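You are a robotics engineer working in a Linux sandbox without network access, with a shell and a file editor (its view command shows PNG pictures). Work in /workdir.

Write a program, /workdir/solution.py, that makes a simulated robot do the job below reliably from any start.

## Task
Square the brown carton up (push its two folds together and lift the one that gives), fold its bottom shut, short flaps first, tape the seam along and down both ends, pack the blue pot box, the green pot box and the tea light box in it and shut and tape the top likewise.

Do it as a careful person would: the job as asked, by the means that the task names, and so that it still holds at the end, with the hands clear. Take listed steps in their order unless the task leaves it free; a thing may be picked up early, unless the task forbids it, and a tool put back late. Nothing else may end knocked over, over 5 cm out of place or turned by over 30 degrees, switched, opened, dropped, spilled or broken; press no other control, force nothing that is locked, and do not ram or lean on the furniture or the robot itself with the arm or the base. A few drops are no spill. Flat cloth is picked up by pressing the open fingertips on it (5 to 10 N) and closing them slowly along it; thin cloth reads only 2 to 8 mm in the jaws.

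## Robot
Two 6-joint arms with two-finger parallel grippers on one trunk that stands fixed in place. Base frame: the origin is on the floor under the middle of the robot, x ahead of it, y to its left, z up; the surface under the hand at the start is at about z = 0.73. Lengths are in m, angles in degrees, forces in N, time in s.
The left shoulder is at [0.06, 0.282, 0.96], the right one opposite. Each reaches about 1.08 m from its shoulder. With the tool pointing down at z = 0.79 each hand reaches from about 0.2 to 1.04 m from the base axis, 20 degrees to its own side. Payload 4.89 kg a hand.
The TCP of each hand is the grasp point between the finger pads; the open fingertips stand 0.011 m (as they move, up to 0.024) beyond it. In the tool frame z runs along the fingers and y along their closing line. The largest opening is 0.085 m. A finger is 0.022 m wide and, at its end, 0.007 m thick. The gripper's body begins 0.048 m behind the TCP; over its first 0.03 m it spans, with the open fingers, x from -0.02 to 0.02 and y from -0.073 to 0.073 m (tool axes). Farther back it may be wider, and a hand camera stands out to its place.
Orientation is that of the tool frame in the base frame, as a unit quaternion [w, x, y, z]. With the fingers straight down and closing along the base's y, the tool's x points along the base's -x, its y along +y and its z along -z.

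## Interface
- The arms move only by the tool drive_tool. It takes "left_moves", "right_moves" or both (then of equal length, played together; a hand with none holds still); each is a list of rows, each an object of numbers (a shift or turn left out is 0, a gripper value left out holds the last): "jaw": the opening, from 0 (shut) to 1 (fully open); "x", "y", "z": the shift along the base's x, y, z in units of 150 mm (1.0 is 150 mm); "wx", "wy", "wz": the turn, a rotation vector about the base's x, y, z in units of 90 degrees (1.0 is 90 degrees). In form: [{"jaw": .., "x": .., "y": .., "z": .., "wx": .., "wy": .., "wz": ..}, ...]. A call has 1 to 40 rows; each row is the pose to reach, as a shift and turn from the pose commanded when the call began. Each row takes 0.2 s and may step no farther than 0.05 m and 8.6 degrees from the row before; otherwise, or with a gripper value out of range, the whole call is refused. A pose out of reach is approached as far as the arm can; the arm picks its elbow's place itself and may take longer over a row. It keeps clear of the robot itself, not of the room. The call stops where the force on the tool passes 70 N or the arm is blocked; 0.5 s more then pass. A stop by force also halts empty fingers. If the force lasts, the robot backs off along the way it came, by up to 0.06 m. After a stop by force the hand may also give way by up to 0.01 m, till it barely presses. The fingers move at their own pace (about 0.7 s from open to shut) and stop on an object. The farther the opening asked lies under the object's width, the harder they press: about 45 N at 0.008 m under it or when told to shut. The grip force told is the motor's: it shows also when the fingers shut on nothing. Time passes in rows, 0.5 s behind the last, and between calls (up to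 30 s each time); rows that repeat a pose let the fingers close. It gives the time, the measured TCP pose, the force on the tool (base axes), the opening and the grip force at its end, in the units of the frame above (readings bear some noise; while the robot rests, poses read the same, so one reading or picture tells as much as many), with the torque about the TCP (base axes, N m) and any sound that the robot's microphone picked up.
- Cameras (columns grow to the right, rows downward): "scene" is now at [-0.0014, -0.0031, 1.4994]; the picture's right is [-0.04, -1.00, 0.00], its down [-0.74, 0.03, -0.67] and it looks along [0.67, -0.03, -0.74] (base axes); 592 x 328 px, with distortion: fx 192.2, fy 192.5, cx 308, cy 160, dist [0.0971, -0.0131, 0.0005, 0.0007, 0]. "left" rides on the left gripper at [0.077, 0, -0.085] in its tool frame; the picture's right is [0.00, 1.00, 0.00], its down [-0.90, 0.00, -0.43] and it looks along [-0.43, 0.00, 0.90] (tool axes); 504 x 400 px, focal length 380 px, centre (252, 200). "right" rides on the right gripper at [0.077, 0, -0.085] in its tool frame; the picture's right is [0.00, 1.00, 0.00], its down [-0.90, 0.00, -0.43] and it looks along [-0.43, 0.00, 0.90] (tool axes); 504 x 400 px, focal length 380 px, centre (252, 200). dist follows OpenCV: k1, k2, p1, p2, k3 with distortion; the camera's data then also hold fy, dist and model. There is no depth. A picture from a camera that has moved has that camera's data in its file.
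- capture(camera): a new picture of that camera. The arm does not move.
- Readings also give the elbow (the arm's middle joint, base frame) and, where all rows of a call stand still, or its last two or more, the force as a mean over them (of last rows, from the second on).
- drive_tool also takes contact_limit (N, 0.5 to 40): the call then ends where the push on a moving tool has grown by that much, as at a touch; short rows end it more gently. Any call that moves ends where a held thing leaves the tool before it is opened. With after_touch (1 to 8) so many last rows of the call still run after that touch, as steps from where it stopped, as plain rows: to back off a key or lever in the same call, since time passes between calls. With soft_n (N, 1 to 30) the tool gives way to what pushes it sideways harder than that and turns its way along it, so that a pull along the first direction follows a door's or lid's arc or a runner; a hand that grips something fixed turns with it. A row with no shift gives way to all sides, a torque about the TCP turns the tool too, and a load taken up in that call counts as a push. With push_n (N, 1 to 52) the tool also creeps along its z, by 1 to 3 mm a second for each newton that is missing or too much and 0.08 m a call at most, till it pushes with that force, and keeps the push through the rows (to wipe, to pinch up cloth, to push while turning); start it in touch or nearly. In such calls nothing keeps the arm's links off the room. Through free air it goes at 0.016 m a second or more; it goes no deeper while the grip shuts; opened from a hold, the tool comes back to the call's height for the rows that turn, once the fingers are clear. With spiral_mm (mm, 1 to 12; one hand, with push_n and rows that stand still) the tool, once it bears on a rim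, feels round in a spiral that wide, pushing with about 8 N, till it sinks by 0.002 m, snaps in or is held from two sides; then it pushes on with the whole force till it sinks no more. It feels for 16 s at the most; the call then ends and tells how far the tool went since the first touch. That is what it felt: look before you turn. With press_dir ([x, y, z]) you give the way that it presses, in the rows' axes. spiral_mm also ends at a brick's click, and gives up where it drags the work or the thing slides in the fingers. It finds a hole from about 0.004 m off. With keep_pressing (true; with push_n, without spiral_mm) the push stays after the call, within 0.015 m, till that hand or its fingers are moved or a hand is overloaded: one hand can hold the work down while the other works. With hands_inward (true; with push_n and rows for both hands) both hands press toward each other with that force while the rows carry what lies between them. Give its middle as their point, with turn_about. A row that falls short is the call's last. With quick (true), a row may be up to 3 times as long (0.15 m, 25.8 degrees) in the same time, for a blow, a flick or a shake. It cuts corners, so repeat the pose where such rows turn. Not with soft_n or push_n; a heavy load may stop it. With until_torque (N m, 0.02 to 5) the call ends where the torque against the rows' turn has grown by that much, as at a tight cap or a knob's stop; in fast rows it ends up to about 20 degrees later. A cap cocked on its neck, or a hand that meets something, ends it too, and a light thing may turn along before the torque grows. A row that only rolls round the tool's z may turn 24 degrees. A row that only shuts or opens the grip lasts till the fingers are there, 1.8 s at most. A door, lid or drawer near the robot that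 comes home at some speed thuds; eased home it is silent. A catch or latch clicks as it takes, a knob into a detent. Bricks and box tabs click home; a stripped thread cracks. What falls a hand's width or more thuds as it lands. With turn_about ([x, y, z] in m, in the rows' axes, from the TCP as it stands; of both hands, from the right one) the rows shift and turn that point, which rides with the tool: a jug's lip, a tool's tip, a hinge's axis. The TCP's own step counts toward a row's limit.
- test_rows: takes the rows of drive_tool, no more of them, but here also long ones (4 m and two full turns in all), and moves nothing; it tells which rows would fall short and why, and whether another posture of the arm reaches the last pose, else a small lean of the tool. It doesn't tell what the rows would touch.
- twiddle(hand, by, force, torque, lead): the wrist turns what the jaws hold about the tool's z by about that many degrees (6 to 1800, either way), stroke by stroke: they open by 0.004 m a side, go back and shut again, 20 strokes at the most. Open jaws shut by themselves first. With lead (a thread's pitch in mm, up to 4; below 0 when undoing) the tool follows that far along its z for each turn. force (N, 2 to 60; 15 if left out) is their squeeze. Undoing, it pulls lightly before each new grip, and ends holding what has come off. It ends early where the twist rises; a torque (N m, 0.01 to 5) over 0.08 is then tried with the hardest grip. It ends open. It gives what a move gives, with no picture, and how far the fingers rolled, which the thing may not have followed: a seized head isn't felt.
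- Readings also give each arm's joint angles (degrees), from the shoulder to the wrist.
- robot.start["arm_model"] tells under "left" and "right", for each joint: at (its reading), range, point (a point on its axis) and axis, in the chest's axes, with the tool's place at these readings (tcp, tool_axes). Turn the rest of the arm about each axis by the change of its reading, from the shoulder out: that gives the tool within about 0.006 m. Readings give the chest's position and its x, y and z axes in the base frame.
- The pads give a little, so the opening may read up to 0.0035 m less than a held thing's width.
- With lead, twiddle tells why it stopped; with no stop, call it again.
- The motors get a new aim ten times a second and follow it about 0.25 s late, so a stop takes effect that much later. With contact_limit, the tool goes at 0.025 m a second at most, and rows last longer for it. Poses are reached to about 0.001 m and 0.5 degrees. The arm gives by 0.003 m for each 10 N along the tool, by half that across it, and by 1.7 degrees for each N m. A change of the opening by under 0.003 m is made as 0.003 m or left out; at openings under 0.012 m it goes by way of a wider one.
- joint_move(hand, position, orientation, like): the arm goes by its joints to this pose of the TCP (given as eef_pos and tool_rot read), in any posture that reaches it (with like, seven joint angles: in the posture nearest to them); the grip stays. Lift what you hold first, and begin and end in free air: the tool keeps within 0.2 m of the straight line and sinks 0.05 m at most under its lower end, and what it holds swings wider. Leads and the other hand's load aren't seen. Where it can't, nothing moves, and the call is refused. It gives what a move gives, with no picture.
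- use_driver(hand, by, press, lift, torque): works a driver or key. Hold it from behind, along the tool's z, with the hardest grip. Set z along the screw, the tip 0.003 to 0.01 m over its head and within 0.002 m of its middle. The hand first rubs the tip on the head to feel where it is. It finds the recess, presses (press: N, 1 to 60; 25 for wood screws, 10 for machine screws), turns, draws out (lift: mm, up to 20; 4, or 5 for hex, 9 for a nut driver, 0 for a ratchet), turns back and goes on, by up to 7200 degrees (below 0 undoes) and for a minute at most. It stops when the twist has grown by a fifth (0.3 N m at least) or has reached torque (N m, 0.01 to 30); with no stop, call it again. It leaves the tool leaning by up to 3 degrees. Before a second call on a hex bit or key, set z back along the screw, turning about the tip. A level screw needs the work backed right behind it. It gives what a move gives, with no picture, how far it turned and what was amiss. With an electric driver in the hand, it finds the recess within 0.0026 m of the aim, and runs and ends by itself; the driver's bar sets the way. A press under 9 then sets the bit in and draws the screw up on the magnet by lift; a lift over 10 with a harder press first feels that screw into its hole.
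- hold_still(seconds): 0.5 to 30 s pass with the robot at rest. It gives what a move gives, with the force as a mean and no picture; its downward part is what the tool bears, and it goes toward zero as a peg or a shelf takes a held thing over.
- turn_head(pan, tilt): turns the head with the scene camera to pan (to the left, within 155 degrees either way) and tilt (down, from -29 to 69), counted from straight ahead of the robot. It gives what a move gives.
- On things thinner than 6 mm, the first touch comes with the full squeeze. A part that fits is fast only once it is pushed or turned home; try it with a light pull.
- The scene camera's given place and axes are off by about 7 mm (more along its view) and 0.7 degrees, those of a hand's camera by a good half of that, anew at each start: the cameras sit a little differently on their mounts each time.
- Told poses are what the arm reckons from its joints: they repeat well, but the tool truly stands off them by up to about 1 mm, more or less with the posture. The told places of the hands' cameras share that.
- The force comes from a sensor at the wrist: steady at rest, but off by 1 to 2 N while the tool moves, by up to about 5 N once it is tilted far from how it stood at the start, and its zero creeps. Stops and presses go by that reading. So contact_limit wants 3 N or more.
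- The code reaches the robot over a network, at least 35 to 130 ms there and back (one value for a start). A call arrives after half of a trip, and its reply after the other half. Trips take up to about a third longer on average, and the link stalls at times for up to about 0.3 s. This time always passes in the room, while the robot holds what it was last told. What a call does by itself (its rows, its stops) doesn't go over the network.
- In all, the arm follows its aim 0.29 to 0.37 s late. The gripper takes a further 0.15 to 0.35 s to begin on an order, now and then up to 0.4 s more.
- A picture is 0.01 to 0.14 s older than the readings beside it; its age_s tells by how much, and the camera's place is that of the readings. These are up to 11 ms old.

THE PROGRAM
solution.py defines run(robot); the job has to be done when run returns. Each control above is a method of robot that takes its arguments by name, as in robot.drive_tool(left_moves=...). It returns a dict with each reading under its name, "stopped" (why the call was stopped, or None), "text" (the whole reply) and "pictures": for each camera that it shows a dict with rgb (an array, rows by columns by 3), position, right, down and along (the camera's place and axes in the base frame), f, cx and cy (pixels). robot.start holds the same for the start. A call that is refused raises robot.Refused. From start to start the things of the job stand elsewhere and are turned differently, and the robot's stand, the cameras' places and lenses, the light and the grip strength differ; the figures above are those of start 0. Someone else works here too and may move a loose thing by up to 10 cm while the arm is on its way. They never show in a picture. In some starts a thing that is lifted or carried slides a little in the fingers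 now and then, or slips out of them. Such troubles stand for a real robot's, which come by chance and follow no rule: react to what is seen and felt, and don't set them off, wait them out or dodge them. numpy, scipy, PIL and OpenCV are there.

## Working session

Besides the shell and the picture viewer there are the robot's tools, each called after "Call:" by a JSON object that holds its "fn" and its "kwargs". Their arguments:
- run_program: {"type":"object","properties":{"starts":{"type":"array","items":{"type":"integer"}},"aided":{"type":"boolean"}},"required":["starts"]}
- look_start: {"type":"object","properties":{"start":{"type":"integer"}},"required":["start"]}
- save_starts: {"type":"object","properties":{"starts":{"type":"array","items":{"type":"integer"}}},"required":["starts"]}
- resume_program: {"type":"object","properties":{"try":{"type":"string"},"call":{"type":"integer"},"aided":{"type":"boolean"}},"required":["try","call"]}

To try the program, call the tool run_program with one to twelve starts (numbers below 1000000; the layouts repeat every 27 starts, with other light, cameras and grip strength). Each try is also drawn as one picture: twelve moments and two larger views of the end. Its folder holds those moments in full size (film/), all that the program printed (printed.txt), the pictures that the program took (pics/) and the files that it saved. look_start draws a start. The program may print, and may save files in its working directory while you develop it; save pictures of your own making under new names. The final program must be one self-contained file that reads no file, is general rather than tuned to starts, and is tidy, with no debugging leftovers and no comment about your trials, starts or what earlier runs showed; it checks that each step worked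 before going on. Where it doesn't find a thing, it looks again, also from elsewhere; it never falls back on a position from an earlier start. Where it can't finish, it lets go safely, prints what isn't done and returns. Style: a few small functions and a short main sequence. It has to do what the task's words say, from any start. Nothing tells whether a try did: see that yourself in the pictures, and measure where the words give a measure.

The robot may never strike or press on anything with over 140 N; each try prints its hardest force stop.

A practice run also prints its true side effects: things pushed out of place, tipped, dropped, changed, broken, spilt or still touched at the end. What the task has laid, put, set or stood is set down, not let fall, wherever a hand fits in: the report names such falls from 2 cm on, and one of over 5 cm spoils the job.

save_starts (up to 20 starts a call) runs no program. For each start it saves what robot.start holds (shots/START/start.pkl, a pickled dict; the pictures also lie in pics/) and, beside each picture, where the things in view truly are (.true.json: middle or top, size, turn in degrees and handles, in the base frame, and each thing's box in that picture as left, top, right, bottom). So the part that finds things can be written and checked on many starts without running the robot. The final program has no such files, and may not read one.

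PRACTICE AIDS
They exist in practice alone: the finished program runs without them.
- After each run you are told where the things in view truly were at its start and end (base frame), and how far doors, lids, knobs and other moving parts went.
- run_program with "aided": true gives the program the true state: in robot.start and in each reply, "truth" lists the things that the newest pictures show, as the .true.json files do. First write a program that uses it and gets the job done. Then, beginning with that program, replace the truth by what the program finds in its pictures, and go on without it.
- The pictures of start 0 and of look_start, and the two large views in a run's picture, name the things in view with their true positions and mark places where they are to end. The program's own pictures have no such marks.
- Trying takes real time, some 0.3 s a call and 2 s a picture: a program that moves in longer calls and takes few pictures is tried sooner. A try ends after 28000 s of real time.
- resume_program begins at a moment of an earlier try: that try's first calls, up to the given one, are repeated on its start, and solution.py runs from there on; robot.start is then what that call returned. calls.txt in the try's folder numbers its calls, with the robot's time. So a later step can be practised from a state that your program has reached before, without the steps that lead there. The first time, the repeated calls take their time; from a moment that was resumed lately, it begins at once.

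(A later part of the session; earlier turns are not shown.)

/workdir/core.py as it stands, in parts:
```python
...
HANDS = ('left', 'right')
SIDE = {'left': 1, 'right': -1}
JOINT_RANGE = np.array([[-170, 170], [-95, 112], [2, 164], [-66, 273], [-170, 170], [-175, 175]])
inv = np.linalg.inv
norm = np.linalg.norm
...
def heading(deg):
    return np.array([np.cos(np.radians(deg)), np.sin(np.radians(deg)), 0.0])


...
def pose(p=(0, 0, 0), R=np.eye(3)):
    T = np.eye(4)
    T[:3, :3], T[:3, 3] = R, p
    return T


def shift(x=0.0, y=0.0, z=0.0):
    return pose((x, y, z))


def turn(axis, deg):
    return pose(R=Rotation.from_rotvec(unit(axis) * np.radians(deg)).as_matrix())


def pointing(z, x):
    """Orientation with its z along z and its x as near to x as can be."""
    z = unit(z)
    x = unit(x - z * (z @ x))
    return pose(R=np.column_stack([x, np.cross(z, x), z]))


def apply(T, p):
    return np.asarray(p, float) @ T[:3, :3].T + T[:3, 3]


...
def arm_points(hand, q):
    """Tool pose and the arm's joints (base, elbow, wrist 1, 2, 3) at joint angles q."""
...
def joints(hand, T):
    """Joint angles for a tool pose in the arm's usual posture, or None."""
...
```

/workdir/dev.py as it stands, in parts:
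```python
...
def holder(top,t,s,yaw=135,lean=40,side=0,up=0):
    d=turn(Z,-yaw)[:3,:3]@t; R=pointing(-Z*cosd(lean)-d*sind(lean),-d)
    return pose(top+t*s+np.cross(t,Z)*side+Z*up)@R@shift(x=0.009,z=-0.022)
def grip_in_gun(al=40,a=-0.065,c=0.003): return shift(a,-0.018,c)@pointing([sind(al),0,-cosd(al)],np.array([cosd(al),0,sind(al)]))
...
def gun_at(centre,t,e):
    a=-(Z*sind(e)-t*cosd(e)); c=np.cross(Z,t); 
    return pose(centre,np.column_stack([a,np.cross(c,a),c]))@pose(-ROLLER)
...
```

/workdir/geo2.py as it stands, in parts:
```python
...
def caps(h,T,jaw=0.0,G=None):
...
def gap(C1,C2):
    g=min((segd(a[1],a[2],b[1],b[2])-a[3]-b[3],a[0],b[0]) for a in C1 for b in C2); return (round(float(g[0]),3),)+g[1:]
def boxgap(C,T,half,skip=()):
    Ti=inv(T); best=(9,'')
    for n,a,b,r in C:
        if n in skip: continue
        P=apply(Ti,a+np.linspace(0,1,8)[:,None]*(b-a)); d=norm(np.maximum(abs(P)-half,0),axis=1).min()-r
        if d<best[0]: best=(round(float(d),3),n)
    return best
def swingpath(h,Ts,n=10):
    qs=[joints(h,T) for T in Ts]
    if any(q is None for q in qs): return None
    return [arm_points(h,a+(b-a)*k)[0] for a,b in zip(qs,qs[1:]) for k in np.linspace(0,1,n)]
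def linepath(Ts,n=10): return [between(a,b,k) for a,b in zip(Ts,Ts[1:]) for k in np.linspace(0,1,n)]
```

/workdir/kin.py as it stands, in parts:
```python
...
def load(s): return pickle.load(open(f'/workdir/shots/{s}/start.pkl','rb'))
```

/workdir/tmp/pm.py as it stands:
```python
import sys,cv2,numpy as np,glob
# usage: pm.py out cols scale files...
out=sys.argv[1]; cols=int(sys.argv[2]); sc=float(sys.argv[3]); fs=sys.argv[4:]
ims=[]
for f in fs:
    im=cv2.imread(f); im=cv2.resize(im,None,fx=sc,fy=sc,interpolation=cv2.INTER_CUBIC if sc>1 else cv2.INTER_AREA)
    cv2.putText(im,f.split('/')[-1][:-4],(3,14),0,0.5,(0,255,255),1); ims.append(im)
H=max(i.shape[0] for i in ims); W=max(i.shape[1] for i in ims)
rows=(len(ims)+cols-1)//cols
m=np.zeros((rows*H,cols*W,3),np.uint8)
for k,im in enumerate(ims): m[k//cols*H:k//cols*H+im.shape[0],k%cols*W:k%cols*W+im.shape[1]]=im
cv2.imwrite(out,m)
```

Call:
{"fn": "resume_program", "kwargs": {"try": "runs/023_start4", "call": 106, "aided": true}}

```text
start 4: the program ran to its end; ended at 215 s after 42 calls; force stops 0; side effects: carton back bottom is still touched; carton front bottom is still touched; tape gun is still touched; picture: runs/025_start4/film.png
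truly, at the start (base frame, m): brown carton middle [0.624, 0.172, 0.744], turned -131.0 degrees; blue pot box middle [0.505, -0.244, 0.763], turned -149.0 degrees; brown carton inside top [0.59, 0.202, 0.815], turned -131.0 degrees; green pot box middle [0.302, 0.008, 0.763], turned 87.0 degrees; tea light box middle [0.371, -0.048, 0.76], turned 59.0 degrees; brown carton right top flap middle [0.575, -0.01, 0.746], turned to -0.0 degrees (shut 90.0, open 0.0); brown carton back top flap middle [0.597, 0.01, 0.753], turned to 0.0 degrees (shut 90.0, open 0.0); brown carton left bottom flap middle [0.581, 0.249, 0.75], turned to 0.0 degrees (shut 90.0, open 0.0); brown carton right wall middle [0.512, 0.044, 0.746], turned to 2.0 degrees (shut 90.0, open 0.0); brown carton front bottom flap middle [0.559, 0.229, 0.744], turned to 0.0 degrees (shut 90.0, open 0.0); brown carton back wall middle [0.532, 0.067, 0.753], turned to 178.0 degrees (shut 90.0, open 0.0); brown carton left wall middle [0.644, 0.195, 0.75], turned to 2.0 degrees (shut 90.0, open 0.0); red tape gun middle [0.843, 0.333, 0.771], turned -50.0 degrees; carton leaflet middle [0.842, -0.158, 0.863], turned -138.0 degrees; brown carton left top flap middle [0.706, 0.141, 0.75], turned to 0.0 degrees (shut 90.0, open 0.0); brown carton back bottom flap middle [0.467, 0.123, 0.753], turned to 0.0 degrees (shut 90.0, open 0.0)
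truly, at the end (base frame, m): brown carton middle [0.557, 0.191, 0.863], turned -148.0 degrees; blue pot box middle [0.505, -0.244, 0.763], turned -149.0 degrees; brown carton inside top [0.594, 0.13, 0.908], turned -148.0 degrees; green pot box middle [0.302, 0.008, 0.763], turned 87.0 degrees; tea light box middle [0.369, -0.05, 0.76], turned 59.0 degrees; brown carton right bottom flap middle [0.537, 0.094, 0.905], turned to 99.1 degrees (shut 90.0, open 0.0); brown carton back bottom flap middle [0.613, 0.098, 0.914], turned to 90.9 degrees (shut 90.0, open 0.0); brown carton front bottom flap middle [0.575, 0.16, 0.913], turned to 91.0 degrees (shut 90.0, open 0.0); brown carton right wall middle [0.507, 0.076, 0.863], turned to 89.6 degrees (shut 90.0, open 0.0); red tape gun middle [0.777, 0.246, 1.081], turned -149.0 degrees; brown carton right top flap middle [0.507, 0.076, 0.781], turned to -0.0 degrees (shut 90.0, open 0.0); brown carton front top flap middle [0.557, 0.191, 0.777], turned to 0.0 degrees (shut 90.0, open 0.0); packing board middle [0.631, 0.116, 0.736], turned -135.0 degrees; carton leaflet middle [0.842, -0.158, 0.863], turned -138.0 degrees; kiln stack board middle [0.725, 0.025, 0.579], turned -135.0 degrees
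truly, parts that move: brown carton right top flap turns from 90 (shut) to 0 (open) degrees: -0 at the start, -0 to -0 on the way, -0 at the end; brown carton back top flap turns from 90 (shut) to 0 (open) degrees: 0 at the start, 0 to 0.9 on the way, 0.5 at the end; brown carton left bottom flap turns from 90 (shut) to 0 (open) degrees: 0 at the start, 0 to 100.5 on the way, 100.3 at the end; brown carton right wall turns from 90 (shut) to 0 (open) degrees: 2 at the start, 2 to 89.6 on the way, 89.6 at the end; brown carton front bottom flap turns from 90 (shut) to 0 (open) degrees: 0 at the start, 0 to 91 on the way, 91 at the end; brown carton back wall turns from 90 (shut) to 0 (open) degrees: 178 at the start, 90.4 to 178 on the way, 90.4 at the end; brown carton left wall turns from 90 (shut) to 0 (open) degrees: 2 at the start, 2 to 89.6 on the way, 89.6 at the end; brown carton left top flap turns from 90 (shut) to 0 (open) degrees: 0 at the start, 0 to 0 on the way, 0 at the end
 0.085 u 0.011 e 120 F -0.1 0.8 7.7  at 0.0852 -0.0002 0.0143  [-1.3  0.6 -1.2] []
   gun in tool [ 0.0459 -0.0174  0.0486] handle [-0.0197 -0.0002 -0.0182] 0.022
hold L [0.726, 0.2152, 1.1248] F[0.7, -0.6, 3.5] e4.5/0.7 w0.022 R [0.54, 0.0904, 0.9374] F[-2.9, 0.5, 17.5] e9.3/1.2 w0.052  
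 | backB=91 backW=90 frontB=91 leftB=100 leftW=90 rightB=99 rightW=90 | ([0.557, 0.191, 0.863], -148.0, 90) 
s 0.095 u 0.011 e 125 F -0.3 0.2 7.2  at 0.0939 0.0005 0.0140  [-2.9  0.6 17.8] ['heard: rip']
s 0.105 u 0.011 e 130 F 1.4 0.1 1.1  at 0.1088 0.0005 0.0103  [-3.6  0.1 18.2] []
s 0.115 u 0.008 e 135 F 0.7 0.3 0.9  at 0.1177 -0.0006 0.0072  [-3.   0.1 18.2] []
s 0.122 u 0.002 e 140 F 0.7 0.3 0.7  at 0.1239 -0.0004 0.0009  [-3.   0.2 17.8] []
s 0.124 u -0.008 e 145 F 0.7 1.0 1.0  at 0.1265 -0.0007 -0.0091  [-3.   0.2 18.1] []
   gun in tool [ 0.0459 -0.017   0.0494] handle [-0.0201  0.     -0.0175] 0.022
s 0.122 u -0.008 e 145 F 1.1 0.3 0.8  at 0.1243 -0.0011 -0.0094  [-2.9  0.4 17.9] []
s 0.120 u -0.008 e 145 F 1.0 0.9 0.5  at 0.1221 -0.0010 -0.0095  [-2.7  0.1 18.2] []
s 0.118 u -0.008 e 145 F 1.0 0.8 0.6  at 0.1200 -0.0010 -0.0090  [-2.8  0.4 17.9] []
s 0.116 u -0.008 e 145 F 2.1 0.2 0.7  at 0.1194 -0.0008 -0.0100  [-3.2  0.  18.1] []
s 0.114 u -0.008 e 145 F 3.6 0.0 0.6  at 0.1191 -0.0006 -0.0113  [-3.1  0.  18.1] []
s 0.112 u -0.008 e 145 F 5.4 0.3 1.0  at 0.1185 -0.0009 -0.0120  [-3.2  0.1 18.2] ['heard: rip']
s 0.110 u -0.008 e 145 F 6.6 0.7 1.1  at 0.1179 -0.0014 -0.0132  [-3.5 -0.1 18.2] []
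s 0.110 u -0.020 e 145 F 5.5 0.3 1.2  at 0.1179 -0.0008 -0.0243  [-3.6 -0.3 18.3] ['heard: rip']
s 0.110 u -0.040 e 145 F 6.2 0.4 1.2  at 0.1174 -0.0009 -0.0445  [-3.7 -0.4 18.4] ['heard: rip']
s 0.110 u -0.058 e 145 F 6.0 0.5 1.9  at 0.1176 -0.0008 -0.0615  [-3.7 -0.5 18.3] []
   gun in tool [ 0.0471 -0.0166  0.0488] handle [-0.0191  0.0003 -0.0174] 0.022
s 0.110 u -0.058 e 141 F 5.4 1.0 0.6  at 0.1171 -0.0013 -0.0617  [-3.7 -0.5 18.3] []
s 0.110 u -0.058 e 137 F 4.9 0.5 0.3  at 0.1163 -0.0017 -0.0603  [-4.1 -0.4 18.3] []
s 0.110 u -0.058 e 133 F 4.6 -0.5 -0.1  at 0.1169 -0.0020 -0.0601  [-4.  -0.1 18.5] ['heard: snap']
   gun in tool [ 0.0471 -0.0167  0.0485] handle [-0.0193  0.     -0.0172] 0.022
s 0.150 u -0.058 e 133 F 0.2 0.6 0.6  at 0.1516 -0.0006 -0.0581  [-3.6 -0.4 18.4] []
s 0.160 u 0.030 e 133 F 0.6 0.6 0.5  at 0.1623 -0.0011 0.0296  [-3.4 -0.1 18. ] []
 | backB=91 backW=90 frontB=91 leftB=100 leftW=90 rightB=99 rightW=90 | ([0.557, 0.191, 0.863], -148.0, 90)
```

```bash
cd /workdir
tail -4 runs/025_start4/calls.txt; head -c 2500 runs/025_start4/printed.txt
cat >> dev.py <<'E'
def clamp(F,half,tilt,lean=22,d=0):
    """F: frame at the grip axis' middle, x along it (towards the left hand), z up"""
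    out={}
    for h in HANDS:
        s=SIDE[h]; out[h]=F@turn(X,tilt)@shift(x=s*(half-d))@turn(Y,s*lean)@pointing(-Z,s*X)@shift(x=0.011,z=-0.020)
    return out
E
cat > tmp/t1.py <<'E'
import sys; sys.path.insert(0,'/workdir')
from geo2 import *
top=np.array([0.594,0.130,0.9175]); t=heading(32); G=grip_in_gun(46,-0.065,0.002); l=np.cross(Z,t)
def g(s,u,e=70,k=0): return gun_at(top+t*s+Z*u+l*k,t,e)@G
leaf=pose([0.842,-0.158,0.863])@turn(Z,-138); box=pose(top-Z*0.09)@turn(Z,32); LH=np.array([.21,.097,.133]); BH=np.array([.104,.074,.09])
P=pose([0.843,0.333,0.771])@turn(Z,-49.5)@G
CR=caps('right',holder(top,t,-0.06,up=0.1,side=0.1),0.6)
p=swingpath('left',[g(0.16,0.03,133),shift(z=0.25)@P])+linepath([shift(z=0.25)@P,P]); Cs=[caps('left',T,0.25,G) for T in p]
print(min(gap(C,CR) for C in Cs),min(boxgap(C,box,BH) for C in Cs),min(boxgap(C,leaf,LH) for C in Cs))
for z in (0.83,0.87):
  for tilt in (-65,-55,-45,-30,0,30,45,55):
    F=pose([0.594,0.13,z])@turn(Z,32); H=clamp(F,0.1035,tilt); C={h:caps(h,H[h],0.5) for h in HANDS}
    if None in C.values(): print(z,tilt,{h:C[h] is None for h in C}); continue
    print(z,tilt,H['right'][:3,2],joints('left',H['left']).round(),joints('right',H['right']).round(),gap(C['left'],C['right']),boxgap(C['right'],leaf,LH),boxgap(C['left'],leaf,LH),min(min(c[1][2],c[2][2])-c[3] for h in HANDS for c in C[h]).round(3))
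E
python3 tmp/t1.py
```

```text
145 210.2 s capture
146 212.1 s drive_tool
147 215.0 s drive_tool
148 215.0 s capture
[ 0.0437 -0.018   0.0481]
   gun in tool [ 0.0457 -0.0174  0.0483] handle [-0.0198 -0.0004 -0.018 ] 0.022
s -0.040 u 0.009 e 70 F 0.4 -0.3 -0.1  at -0.0372 -0.0006 0.0130  [-0.8  0.4 -1.4] []
127.1, 164.6, 78.5, -39.7]
left_elbow: [-0.0079, 0.44, 1.379]
right_eef_pos: [0.4916, -0.0668, 1.0454]
right_tool_rot: [0.211, -0.637, 0.718, 0.186]
right_force: [-0.8, 0.4, -1.4]
right_mean force: [-0.81, 0.48, -1.15]
right_wrist_torque: [0.05, -0.1, 0.02]
right_grip_width: 0.0512
right_grip_force: 0.0
right_joint angles: [11.7, -0.7, 0.0, 114.2, 125.1, 59.2, -68.2]
right_elbow: [0.054, -0.414, 1.3851]
left joints allow a turn about the tool's z of: [130.0, -210.0]
chest position: [0.0001, 0.0, 0.9601]
chest axes: [[1.0, 0.0, 0.0], [0.0, 1.0, 0.0], [0.0, 0.0, 1.0]]
head pan, tilt: [4.6, 55.8]
['stopped', 'text', 'time_s', 'chest position', 'chest axes', 'head pan, tilt', 'truth', 'pictures']
s -0.020 u 0.007 e 70 F -0.2 -0.2 3.0  at -0.0152 -0.0003 0.0132  [-0.7  0.4 -1.2] []
s 0.000 u 0.007 e 75 F -0.7 -0.2 4.7  at 0.0056 0.0001 0.0132  [-0.7  0.4 -1.2] ['heard: rip']
s 0.020 u 0.008 e 82 F -0.1 -0.3 6.4  at 0.0256 -0.0005 0.0134  [-0.7  0.6 -1.2] ['heard: rip']
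s 0.040 u 0.009 e 90 F -0.3 0.1 7.1  at 0.0444 -0.0003 0.0139  [-0.8  0.8 -1. ] ['heard: rip']
s 0.055 u 0.010 e 100 F -0.6 -0.3 8.0  at 0.0584 0.0002 0.0143  [-1.1  0.9 -1. ] ['heard: rip']
s 0.070 u 0.011 e 110 F -0.3 -0.1 8.0  at 0.0714 0.0001 0.0144  [-1.2  0.7 -1.3] ['heard: rip']
s 0.085 u 0.011 e 120 F -0.1 0.8 7.7  at 0.0852 -0.0002 0.0143  [-1.3  0.6 -1.2] []
   gun in tool [ 0.0459 -0.0174  0.0486] handle [-0.0197 -0.0002 -0.0182] 0.022
hold L [0.726, 0.2152, 1.1248] F[0.7, -0.6, 3.5] e4.5/0.7 w0.022 R [0.54, 0.0904, 0.9374] F[-2.9, 0.5, 17.5] e9.3/1.2 w0.052  
 | backB=91 backW=90 frontB=91 leftB=100 leftW=90 rightB=99 rightW=90 | ([0.557, 0.191, 0.863], -148.0, 90) 
s 0.095 u 0.011 e 125 F -0.3 0.2 7.2  at 0.0939 0.0005 0.0140  [-2.9  0.6 17.8] ['heard: rip']
s 0.105 u 0.011 e 130 F 1.4 0.1 1.1  at 0.1088 0.0005 0.0103  [-3.6  0.1 18.2] []
s 0.115 u 0.008 e 135 F 0.7 0.3 0.9  at 0.1177 -0.0006 0.0072  [-3.   0.1 18.2] []
s 0.122 u 0.002 e 140 F 0.7 0.3 0.7  at 0.1239 -0.0004 0.0009  [-3.   0.2 17.8] []
s 0.124 u -0.008 e 145 F 0.7 1.0 1.0  at 0.1265 -0.0007 -0.0091  [-3.   0.2 18.1] []
   gun in tool [ 0.0459 -0.017   0.0494] handle [-0.0201  0.     -0.0175] 0.022
s 0.122 u -0.008 e 145 F 1.1 0.3 0.8  at 0.1243 -0.0011 -0.0094  [-2.9  0.4 17.9] []
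s 0.120 u -0.008 e 145 F 1.0 0.9 0.5  at 0.1221 -(0.165, 'head', 'finger') (0.038, 'head') (0.12, 'head')
0.83 -65 {'left': True, 'right': False}
0.83 -55 {'left': True, 'right': False}
0.83 -45 [ 0.6651 -0.3575 -0.6556] [  -9.   36.  102.  130.   41. -170.] [ 53.  40. 100. 150. 138.   8.] (0.098, 'upper', 'w3') (0.275, 'w1') (0.24, 'finger') 0.808
0.83 -30 [ 0.5634 -0.1946 -0.803 ] [  -5.   35.   95.  122.   54. -162.] [ 49.  35. 104. 155. 124.   6.] (0.132, 'upper', 'w3') (0.236, 'w1') (0.235, 'finger') 0.815
0.83 0 [ 0.3177  0.1985 -0.9272] [   4.   41.   76.   99.   77. -146.] [ 37.  29. 112. 162.  92.   5.] (0.205, 'elbow', 'w3') (0.16, 'w1') (0.196, 'knuckle') 0.829
0.83 30 [ 0.072   0.5917 -0.803 ] [  10.   57.   48.   68.   95. -130.] [ 24.  30. 117. 168.  59.   4.] (0.217, 'finger', 'finger') (0.127, 'w1') (0.089, 'w3') 0.815
0.83 45 [-0.0297  0.7545 -0.6556] [  13.   69.   26.   47.  102. -121.] [ 19.  34. 118. 170.  44.   4.] (0.173, 'elbow', 'knuckle') (0.102, 'w3') (0.023, 'w3') 0.808
0.83 55 {'left': True, 'right': False}
0.87 -65 {'left': True, 'right': False}
0.87 -55 {'left': True, 'right': False}
0.87 -45 [ 0.6651 -0.3575 -0.6556] [  -9.   32.  101.  125.   41. -170.] [ 53.  36.  99. 145. 138.   8.] (0.091, 'upper', 'w3') (0.276, 'w1') (0.24, 'finger') 0.848
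0.87 -30 [ 0.5634 -0.1946 -0.803 ] [  -5.   32.   94.  117.   54. -162.] [ 49.  31. 103. 150. 124.   6.] (0.127, 'upper', 'w3') (0.24, 'w1') (0.235, 'finger') 0.855
0.87 0 [ 0.3177  0.1985 -0.9272] [   4.   39.   74.   94.   77. -146.] [ 37.  24. 110. 157.  92.   5.] (0.193, 'elbow', 'w3') (0.171, 'w1') (0.196, 'knuckle') 0.869
0.87 30 [ 0.072   0.5917 -0.803 ] [  10.   55.   45.   64.   95. -130.] [ 24.  25. 116. 162.  59.   4.] (0.217, 'finger', 'finger') (0.132, 'w1') (0.11, 'w3') 0.855
0.87 45 [-0.0297  0.7545 -0.6556] [  13.   69.   22.   42.  102. -121.] [ 19.  29. 118. 165.  44.   4.] (0.148, 'elbow', 'knuckle') (0.112, 'w3') (0.044, 'w3') 0.848
0.87 55 {'left': True, 'right': False}
```

```bash
cd /workdir; cat > lay.py <<'E'
import json
from core import *
def layout(s):
    T={}
    for c in ('scene','left','right'):
        for t in json.load(open(f'/workdir/shots/{s}/pics/000_{c}.true.json'))['things']: T[t['name']]=t
    return T
if __name__=='__main__':
  for s in range(27):
    T=layout(s); g=T.get('red tape gun'); b=T.get('packing board'); lf=T.get('carton leaflet'); c=T.get('brown carton')
    f=lambda t: '(%.2f,%.2f %4d)'%(t['centre'][0],t['centre'][1],t['yaw']) if t else '      --       '
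    print('%2d'%s,'B',f(b),'G',f(g),'L',f(lf),'C',f(c),*[f(T.get(n)) for n in ('blue pot box','green pot box','tea light box')])
E
python3 lay.py
```

```text
 0 B (0.78,0.11 -135) G       --        L       --        C       --        (0.67,-0.04  -82) (0.50,-0.12   81) (0.52,-0.00  -51)
 1 B (0.42,0.47  -90) G (0.42,0.78   -5) L (0.77,0.37  -86) C       --        (0.37,0.19   11) (0.43,0.10 -118) (0.27,0.11   95)
 2 B (0.68,0.01 -135) G (0.89,0.23  -50) L (0.86,-0.32 -131) C (0.72,0.07 -135) (0.32,-0.17  -73) (0.53,-0.39   82) (0.47,-0.23   55)
 3 B (0.66,0.15 -135) G       --        L (0.91,-0.07 -148) C       --        (0.47,-0.05   34) (0.56,-0.08  114) (0.38,0.05  167)
 4 B       --        G (0.84,0.33  -50) L (0.84,-0.16 -138) C (0.62,0.17 -131) (0.51,-0.24 -149) (0.30,0.01   87) (0.37,-0.05   59)
 5 B (0.64,0.11 -135) G (0.85,0.33  -50) L (0.84,-0.18 -139) C       --        (0.58,-0.20 -168) (0.41,-0.15   19) (0.37,-0.01 -153)
 6 B (0.63,0.06 -135) G       --        L       --        C       --        (0.47,-0.12  -71) (0.40,-0.26   55) (0.27,-0.09   31)
 7 B (0.64,0.12 -134) G (0.85,0.34  -49) L (0.83,-0.12 -137) C (0.69,0.14 -154) (0.42,-0.20 -179) (0.42,-0.08 -149) (0.33,-0.03   22)
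 8 B (0.64,0.10 -134) G       --        L (0.83,-0.16 -135) C (0.68,0.16 -134) (0.50,-0.24   87) (0.33,-0.09  -43) (0.34,0.06   59)
 9 B (0.66,0.15 -134) G       --        L       --        C       --        (0.52,-0.05   35) (0.61,-0.10   66) (0.46,-0.01 -141)
10 B (0.72,0.21 -133) G       --        L (0.92,-0.09 -144) C       --        (0.61,-0.17 -110) (0.43,0.12 -144) (0.45,-0.00 -143)
11 B (0.72,0.19 -134) G       --        L       --        C (0.68,0.27 -130) (0.48,0.03   -1) (0.48,-0.12  161) (0.38,0.08   18)
12 B (0.77,0.12 -135) G       --        L (0.95,-0.21 -149) C       --        (0.69,-0.18  -57) (0.49,0.07   91) (0.44,-0.08  159)
13 B (0.62,0.12 -134) G (0.83,0.34  -49) L       --        C (0.67,0.17 -134) (0.29,-0.00  -50) (0.55,-0.17  -22) (0.37,-0.13  -86)
14 B (0.65,0.06 -136) G (0.87,0.27  -51) L       --        C (0.67,0.15 -112) (0.41,-0.20  103) (0.31,-0.03   39) (0.40,-0.11 -135)
15 B (0.69,0.12 -136) G       --        L (0.92,-0.14 -144) C       --        (0.58,-0.22   35) (0.59,-0.11   92) (0.41,-0.11 -112)
16 B (0.71,0.11 -134) G       --        L (0.94,-0.13 -129) C       --        (0.48,-0.16   98) (0.54,-0.27   73) (0.45,0.01   79)
17 B       --        G       --        L       --        C       --        (0.68,-0.17   38) (0.57,-0.24    9) (0.49,-0.02  140)
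18 B (0.62,0.13 -135) G       --        L (0.83,-0.21 -132) C       --        (0.44,-0.06  141) (0.41,-0.21  -34) (0.32,-0.02  -26)
19 B (0.64,0.06 -133) G (0.85,0.28  -48) L (0.80,-0.28 -133) C (0.66,0.18 -124) (0.55,-0.12   21) (0.36,-0.20  -37) (0.39,-0.05   23)
20 B (0.65,0.05 -134) G (0.86,0.27  -49) L (0.87,-0.18 -126) C (0.69,0.11 -134) (0.58,-0.18 -159) (0.30,-0.13   59) (0.36,-0.01   13)
21 B (0.63,0.05 -138) G       --        L (0.78,-0.23 -137) C (0.67,0.11 -138) (0.38,-0.04   28) (0.44,-0.11   17) (0.34,-0.20  132)
22 B (0.69,0.18 -138) G       --        L (0.86,-0.17 -134) C       --        (0.58,-0.09   -5) (0.48,-0.16  146) (0.50,0.03 -118)
23 B (0.63,0.06 -137) G       --        L (0.84,-0.27 -145) C (0.67,0.11 -137) (0.49,-0.18  -61) (0.37,0.01  175) (0.30,-0.14  -23)
24 B (0.66,0.08 -134) G (0.87,0.30  -49) L (0.82,-0.23 -147) C (0.70,0.14 -134) (0.56,-0.21   29) (0.48,-0.26  129) (0.35,-0.01   61)
25 B (0.67,0.07 -135) G       --        L (0.85,-0.19 -140) C (0.67,0.19  -55) (0.62,-0.17  -37) (0.48,-0.30  164) (0.44,-0.14  -78)
26 B (0.71,0.03 -135) G       --        L (0.87,-0.26 -141) C       --        (0.56,-0.30   72) (0.48,-0.05 -107) (0.42,-0.20  -81)
```

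```bash
cd /workdir; cat > plan.py <<'E'
from dev import *
from lay import layout
GUN_BALLS=np.array([[-.14,-.018,0,.018],[-.1,-.018,0,.018],[.032,.01,0,.058],[.09,-.03,0,.032],[.132,-.043,0,.028]])
G=grip_in_gun(46,-0.065,0.002)
def balls(hand,T,gun=False):
    q=joints(hand,T)
    if q is None: return None,None
    _,(B,E,W1,W2,W3,n)=arm_points(hand,q); f=lambda *v: apply(T,v)
    rods=[(B-0.138*n,E-0.138*n,0.06),(E-0.16*n,E,0.06),(E,W1,0.045),(W1+0.02*n,W2,0.042),(W2*1.25-W3*0.25,W3,0.042),(f(0,0,-0.267),f(0,0,-0.11),0.042),
          (f(0,-0.045,-0.066),f(0,0.045,-0.066),0.02),(f(0,0,-0.09),f(0.07,0,-0.09),0.027)]
    b=np.vstack([np.c_[np.linspace(a,e,6),np.full(6,r)] for a,e,r in rods])
    if gun: b=np.vstack([b,np.c_[apply(T@inv(G),GUN_BALLS[:,:3]),GUN_BALLS[:,3]]])
    return q,b
NAMES=np.repeat(['upper','elbow','fore','w1','w2','w3','knuckle','cam','gun'],6)
def room(poses,leaf,gun=False,why=False):
    """least room in m (joint margins scaled)"""
    out=[]; B={}
    for h,T in poses.items():
        q,b=balls(h,T,gun and h=='left')
        if q is None: return (-1,h+' unreach') if why else -1
        B[h]=b
        out+=[((q[2]-12)*0.003,h+' far'),((q-JOINT_RANGE[:,0]).min()*0.006,h+' lim%d'%np.argmin(q-JOINT_RANGE[:,0])),((JOINT_RANGE[:,1]-q).min()*0.006,h+' lim%d'%np.argmin(JOINT_RANGE[:,1]-q)),((90-abs(abs(q[4])-90)-8)*0.004,h+' sing')]
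        d=norm(np.maximum(abs(apply(inv(leaf),b[:,:3]))-[.21,.097,.133],0),axis=1)-b[:,3]; out.append((d.min(),h+' leaf '+NAMES[d.argmin()]))
        d=b[12:36,2]-b[12:36,3]-0.785; out.append((d.min()+0.02,h+' low '+NAMES[12+d.argmin()]))
    if len(B)==2:
        d=norm(B['left'][:,None,:3]-B['right'][None,:,:3],axis=2)-B['left'][:,None,3]-B['right'][None,:,3]; i,j=np.unravel_index(d.argmin(),d.shape); out.append((d.min(),NAMES[i]+'-'+NAMES[j]))
    m=min(out); return (round(float(m[0]),3),m[1]) if why else m[0]
def world(s):
    T=layout(s); b=T.get('packing board') or {4:dict(centre=[0.631,0.116,0.736],yaw=-135),17:dict(centre=[0.76,0.06,0.736],yaw=-135)}[s]
    B=pose([*b['centre'][:2],0.742])@turn(Z,b['yaw']); lf=T.get('carton leaflet')
    leaf=pose(lf['centre'])@turn(Z,lf['yaw']) if lf else B@shift(0.06,0.31,0.121)
    return B,leaf
WORLDS={s:world(s) for s in range(27)}
E
cat > tmp/t1.py <<'E'
import sys; sys.path.insert(0,'/workdir')
from plan import *
import itertools
for s in (4,0,10,12,21,18,1):
  B,leaf=WORLDS[s]; c=apply(B,[0.02,-0.05,0.085])
  for half,psis in ((0.1035,(32,45,60,75,90)),(0.0735,(122,135,150))):
    for psi in psis:
      row=''
      for tilt in range(-80,61,10):
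        r=max(room(clamp(pose(c)@turn(Z,psi),half,tilt,lean),leaf) for lean in (25,))
        row+=' %4d'%(r*1000) if r>-1 else '    -'
      print('%2d %3d'%(s,psi),row)
E
python3 tmp/t1.py
```

```text
 4  32     -   40   11    -   22   59   93  127  133  131  126   98   55   21    -
 4  45   -41   21   57   82  106  118  126  131  133  131  124  116   81   47    1
 4  60   -59   -9   38   81  106  118  126  131  124  107   90   73   31   -3  -28
 4  75   -62  -17   27   70  106  118  126  113   93   72   50   32   -1  -37  -42
 4  90     -  -19   24   68  106  118  103   79   55   36   27   19  -12  -42  -42
 4 122     -  -17   26   69   58   33    9   10   28   40   44   42    4    -    -
 4 135   -60  -11   35   39   19   -9   -5   18   36   47   50   -7    -    -    -
 4 150   -49  -14   -8  -14  -33  -20    7   30   46   55  -17    -    -    -    -
 0  32   -21   26    -    7   40   71  101   98   57    -    -    -    -    -    -
 0  45   -56   -1   48   91  106  118  126  131  108   61    -    -    -    -    -
 0  60   -61  -14   31   74  106  118  126  131  115   96   71    -    -    -    -
 0  75   -62  -18   25   68  106  118  126  103   81   58   38   17  -18    -    -
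 0  90   -63  -19   25   68  106  101   90   64   42   29   25   -4  -36    -    -
 0 122   -62  -18   26   58   42   16   -2   11   30   12    -    -    -    -    -
 0 135   -61  -14   16   16    2  -24   -3   21   11    -    -    -    -    -    -
 0 150   -56  -38  -34  -36  -45  -15   11    -    -    -    -    -    -    -    -
10  32     -   40   73   13    -   14   52   87  123  113   81   36    -    -    -
10  45   -46    8    -   22   56   87  118  131  123  106   94   68   -1    -    -
10  60   -60  -10   37   81  106  118  126  114   94   78   62   50   18    -    -
10  75   -62  -17   27   70  106  118  105   84   65   46   30   12   -5  -41  -42
10  90   -62  -19   25   68  106   96   74   50   31   21   19   18  -11  -42    -
10 122   -62  -19   25   49   31    6  -15    3   24   31    -    -    -    -    -
10 135   -62  -17   20   11   -5  -31  -11   14   28    -    -    -    -    -    -
10 150   -58  -32  -31  -38  -45  -25    4   -2    -    -    -    -    -    -    -
12  32   -14   38    -    0   35   67   97  110   75   18    -    -    -    -    -
12  45   -55    0   50   92  106  118  126  131  119   78    9    -    -    -    -
12  60   -61  -14   32   75  106  118  126  120   99   81   61   18    -    -    -
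12  75   -62  -18   26   68  106  118  110   87   66   44   27   15    0    -    -
12  90   -63  -19   25   68  106   98   74   49   29   22   26   26   -2    -    -
12 122   -62  -18   25   45   26    0  -12   11   30   30    -    -    -    -    -
12 135   -61  -14   13    4  -13  -35   -3   21   28    -    -    -    -    -    -
12 150   -56  -32  -36  -43  -45  -16   11   -2    -    -    -    -    -    -    -
21  32     -    -    3   38   69  100  126  131  133  122  109   81   41    -    -
21  45   -48   11   60   92  106  118  126  131  115   98   85   74   53   18    -
21  60   -60  -12   34   77  106  118  126  105   86   68   50   31    4  -33  -42
21  75   -62  -18   26   69  106  116   95   73   54   35   21   14  -21  -42  -42
21  90     -  -19   25   68  102   85   61   38   22   21   24   -5  -36  -42  -42
21 122   -62  -16   29   33   14  -11  -12   11   30   42   33   18    0    -    -
21 135   -58   -6    4   -4  -27  -32   -2   22   39   44   44   38    -    -    -
21 150   -42  -42  -42  -45  -45  -13   12   33   47   54   55    -    -    -    -
18  32     -   40   26    -   12   50   86  121  133  131  126  118   90   50    -
18  45     -    5   38   68   96  118  126  131  133  131  126  106   91   78   28
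18  60   -59   -8   39   82  106  118  126  131  133  110   84   59   33    8  -15
18  75   -62  -17   27   70  106  118  126  121   96   71   47   25    7   -8  -24
18  90     -  -19   25   68  106  118  102   79   59   45   34   26   16  -12  -31
18 122     -  -17   26   62   51   39   34   37   44   49   49   45    0    -    -
18 135   -60  -12   24   19   13   11   19   34   47   55   56  -18    -    -    -
18 150   -50  -28  -24  -19  -16   -5   18   39   54   63    -    -    -    -    -
 1  32     -    -    -  -75  -83  -74  -60  -86    -  -45  -12    7  -18  -42  -42
 1  45   -81  -84  -68  -48  -48  -57  -83    -  -40   -2   32   13  -17  -42  -42
 1  60     0  -11  -35  -61  -81  -67    -  -22   14   49   72   37   -6  -42  -42
 1  75   -55    0    8   -6  -12   -5    -   37   56   71   90   94   55   27   13
 1  90   -61  -14   32   64   46    -   33   77   86  100  117  118  102   69   43
 1 122     -    -    -    -    -    -    4   38   76   96   49    -    -    -    -
 1 135     -    -    -    -    -    -    -    6   40   32    -    -    -    -    -
 1 150     -    -    -    -    -    -    -    -    -    -    -    -    -    -    -
```

```bash
cd /workdir; cat > tmp/t2.py <<'E'
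import sys; sys.path.insert(0,'/workdir')
from plan import *
def tape_room(top,psi,leaf,yaw=135,lean=40,why=True):
    t=heading(psi); g=lambda s,u,e: gun_at(top+t*s+Z*u,t,e)@G
    H1,H2=holder(top,t,0.065,yaw,lean),holder(top,t,-0.06,yaw,lean)
    K=[dict(left=g(-0.15,-0.055,70),right=H1),dict(left=g(-0.115,0.015,70),right=H1),dict(left=g(-0.05,0.015,70),right=H1),
       dict(left=g(0.085,0.015,120),right=H2),dict(left=g(0.125,-0.01,145),right=H2),dict(left=g(0.118,-0.058,145),right=H2)]
    r=[room(k,leaf,True,True)+(i,) for i,k in enumerate(K)]
    return min(r)
for s in (4,0,10,12,21,18,1):
  B,leaf=WORLDS[s]
  for uv in ((0.02,-0.05),):
   for zt in (0.916,0.85):
    c=apply(B,[*uv,0]); c[2]=zt
    for psi in (25,35,45,55,65) if s!=1 else (25,45,65,90,110):
        print(s,uv,zt,psi,max((tape_room(c,psi,leaf,yaw,lean)+(yaw,lean)) for yaw in (90,110,135,150) for lean in (30,40,50)),tape_room(c,psi,leaf))
E
python3 tmp/t2.py
```

```text
4 (0.02, -0.05) 0.916 25 (0.049, 'left far', 4, 90, 50) (0.03, 'gun-knuckle', 2)
4 (0.02, -0.05) 0.916 35 (0.061, 'gun-knuckle', 2, 90, 50) (0.016, 'gun-w2', 2)
4 (0.02, -0.05) 0.916 45 (0.048, 'w3-elbow', 0, 90, 40) (0.006, 'gun-w2', 2)
4 (0.02, -0.05) 0.916 55 (0.024, 'w3-elbow', 0, 110, 50) (0.002, 'gun-w2', 2)
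4 (0.02, -0.05) 0.916 65 (-0.007, 'w3-elbow', 0, 135, 50) (-0.007, 'w3-elbow', 0)
4 (0.02, -0.05) 0.85 25 (0.044, 'gun-knuckle', 3, 90, 30) (0.03, 'gun-knuckle', 2)
4 (0.02, -0.05) 0.85 35 (0.046, 'gun-knuckle', 2, 110, 30) (0.016, 'gun-w2', 2)
4 (0.02, -0.05) 0.85 45 (0.047, 'right leaf w1', 0, 90, 40) (0.006, 'gun-w2', 2)
4 (0.02, -0.05) 0.85 55 (0.034, 'w3-elbow', 0, 110, 40) (0.002, 'gun-w2', 2)
4 (0.02, -0.05) 0.85 65 (-0.006, 'gun-w2', 2, 135, 40) (-0.006, 'gun-w2', 2)
0 (0.02, -0.05) 0.916 25 (-1, 'left unreach', 4, 150, 50) (-1, 'left unreach', 4)
0 (0.02, -0.05) 0.916 35 (-1, 'left unreach', 4, 150, 50) (-1, 'left unreach', 4)
0 (0.02, -0.05) 0.916 45 (0.018, 'right far', 0, 110, 50) (0.003, 'gun-w2', 2)
0 (0.02, -0.05) 0.916 55 (0.004, 'gun-w2', 2, 135, 40) (0.004, 'gun-w2', 2)
0 (0.02, -0.05) 0.916 65 (-0.002, 'gun-w2', 2, 135, 50) (-0.016, 'gun-w2', 2)
0 (0.02, -0.05) 0.85 25 (-1, 'left unreach', 4, 150, 50) (-1, 'left unreach', 4)
0 (0.02, -0.05) 0.85 35 (-1, 'left unreach', 4, 150, 50) (-1, 'left unreach', 4)
0 (0.02, -0.05) 0.85 45 (0.026, 'right leaf w1', 0, 110, 40) (0.003, 'gun-w2', 2)
0 (0.02, -0.05) 0.85 55 (0.004, 'gun-w2', 2, 135, 40) (0.004, 'gun-w2', 2)
0 (0.02, -0.05) 0.85 65 (-0.014, 'w3-elbow', 0, 135, 50) (-0.016, 'gun-w2', 2)
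10 (0.02, -0.05) 0.916 25 (-1, 'left unreach', 4, 150, 50) (-1, 'left unreach', 4)
10 (0.02, -0.05) 0.916 35 (-1, 'left unreach', 4, 150, 50) (-1, 'left unreach', 4)
10 (0.02, -0.05) 0.916 45 (0.034, 'right far', 0, 110, 50) (0.008, 'gun-w2', 2)
10 (0.02, -0.05) 0.916 55 (0.003, 'gun-w2', 2, 135, 40) (0.003, 'gun-w2', 2)
10 (0.02, -0.05) 0.916 65 (-0.0, 'gun-w2', 2, 135, 40) (-0.0, 'gun-w2', 2)
10 (0.02, -0.05) 0.85 25 (-1, 'left unreach', 4, 150, 50) (-1, 'left unreach', 4)
10 (0.02, -0.05) 0.85 35 (-0.006, 'left far', 4, 150, 30) (-0.006, 'left far', 4)
10 (0.02, -0.05) 0.85 45 (0.016, 'right leaf w1', 0, 110, 40) (0.001, 'right leaf w1', 0)
10 (0.02, -0.05) 0.85 55 (0.003, 'gun-w2', 2, 135, 40) (0.003, 'gun-w2', 2)
10 (0.02, -0.05) 0.85 65 (-0.0, 'gun-w2', 2, 135, 40) (-0.0, 'gun-w2', 2)
12 (0.02, -0.05) 0.916 25 (-1, 'left unreach', 4, 150, 50) (-1, 'left unreach', 4)
12 (0.02, -0.05) 0.916 35 (-1, 'left unreach', 4, 150, 50) (-1, 'left unreach', 4)
12 (0.02, -0.05) 0.916 45 (0.034, 'right far', 0, 110, 50) (0.004, 'gun-w2', 2)
12 (0.02, -0.05) 0.916 55 (0.003, 'gun-w2', 2, 135, 40) (0.003, 'gun-w2', 2)
12 (0.02, -0.05) 0.916 65 (-0.003, 'gun-w2', 2, 135, 50) (-0.015, 'gun-w2', 2)
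12 (0.02, -0.05) 0.85 25 (-1, 'left unreach', 4, 150, 50) (-1, 'left unreach', 4)
12 (0.02, -0.05) 0.85 35 (-1, 'left unreach', 4, 150, 50) (-1, 'left unreach', 4)
12 (0.02, -0.05) 0.85 45 (0.032, 'right leaf w1', 0, 110, 40) (0.004, 'gun-w2', 2)
12 (0.02, -0.05) 0.85 55 (0.003, 'gun-w2', 2, 135, 40) (0.003, 'gun-w2', 2)
12 (0.02, -0.05) 0.85 65 (-0.015, 'gun-w2', 2, 135, 40) (-0.015, 'gun-w2', 2)
21 (0.02, -0.05) 0.916 25 (0.061, 'gun-knuckle', 2, 90, 50) (0.024, 'gun-w2', 2)
21 (0.02, -0.05) 0.916 35 (0.061, 'gun-knuckle', 2, 90, 50) (0.011, 'gun-w2', 2)
21 (0.02, -0.05) 0.916 45 (0.041, 'gun-knuckle', 2, 110, 40) (0.003, 'gun-w2', 2)
21 (0.02, -0.05) 0.916 55 (0.003, 'gun-w2', 2, 135, 40) (0.003, 'gun-w2', 2)
21 (0.02, -0.05) 0.916 65 (-0.015, 'gun-w2', 2, 135, 40) (-0.015, 'gun-w2', 2)
21 (0.02, -0.05) 0.85 25 (0.044, 'gun-knuckle', 3, 90, 30) (0.015, 'right leaf w1', 0)
21 (0.02, -0.05) 0.85 35 (0.044, 'gun-knuckle', 3, 90, 30) (0.008, 'right leaf w1', 0)
21 (0.02, -0.05) 0.85 45 (0.039, 'w3-elbow', 1, 90, 40) (0.003, 'gun-w2', 2)
21 (0.02, -0.05) 0.85 55 (0.011, 'w3-elbow', 1, 110, 50) (0.003, 'gun-w2', 2)
21 (0.02, -0.05) 0.85 65 (-0.016, 'gun-w2', 2, 150, 40) (-0.02, 'w3-elbow', 1)
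18 (0.02, -0.05) 0.916 25 (0.055, 'left far', 4, 90, 50) (0.03, 'gun-knuckle', 2)
18 (0.02, -0.05) 0.916 35 (0.061, 'gun-knuckle', 2, 90, 50) (0.018, 'gun-w2', 2)
18 (0.02, -0.05) 0.916 45 (0.053, 'gun-knuckle', 3, 90, 40) (0.007, 'gun-w2', 2)
18 (0.02, -0.05) 0.916 55 (0.031, 'w3-elbow', 0, 110, 50) (0.002, 'gun-w2', 2)
18 (0.02, -0.05) 0.916 65 (-0.004, 'gun-w2', 2, 135, 40) (-0.004, 'gun-w2', 2)
18 (0.02, -0.05) 0.85 25 (0.046, 'gun-knuckle', 2, 110, 30) (0.03, 'gun-knuckle', 2)
18 (0.02, -0.05) 0.85 35 (0.05, 'right leaf w1', 0, 90, 40) (0.018, 'gun-w2', 2)
18 (0.02, -0.05) 0.85 45 (0.053, 'gun-knuckle', 3, 90, 40) (0.007, 'gun-w2', 2)
18 (0.02, -0.05) 0.85 55 (0.04, 'w2-elbow', 0, 110, 40) (0.002, 'gun-w2', 2)
18 (0.02, -0.05) 0.85 65 (-0.004, 'gun-w2', 2, 135, 40) (-0.004, 'gun-w2', 2)
1 (0.02, -0.05) 0.916 25 (-1, 'left unreach', 0, 150, 50) (-1, 'left unreach', 0)
1 (0.02, -0.05) 0.916 45 (-1, 'left unreach', 0, 150, 50) (-1, 'left unreach', 0)
1 (0.02, -0.05) 0.916 65 (-1, 'left unreach', 0, 150, 50) (-1, 'left unreach', 0)
1 (0.02, -0.05) 0.916 90 (-0.022, 'gun-w2', 2, 150, 40) (-1, 'right unreach', 0)
1 (0.02, -0.05) 0.916 110 (-1, 'right unreach', 0, 150, 50) (-1, 'right unreach', 0)
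1 (0.02, -0.05) 0.85 25 (-1, 'left unreach', 0, 150, 50) (-1, 'left unreach', 0)
1 (0.02, -0.05) 0.85 45 (-1, 'left unreach', 0, 150, 50) (-1, 'left unreach', 0)
1 (0.02, -0.05) 0.85 65 (-1, 'left unreach', 0, 150, 50) (-1, 'left unreach', 0)
1 (0.02, -0.05) 0.85 90 (-0.006, 'gun-w2', 2, 135, 50) (-1, 'right unreach', 0)
1 (0.02, -0.05) 0.85 110 (-0.022, 'gun-w2', 2, 150, 50) (-1, 'right unreach', 0)
```

```bash
cd /workdir; python3 tmp/pm.py tmp/m.png 3 1 shots/{0,1,2,3,7,10,13,17,21,23,25,26}/pics/000_scene.png
```

```text
(no output)
```

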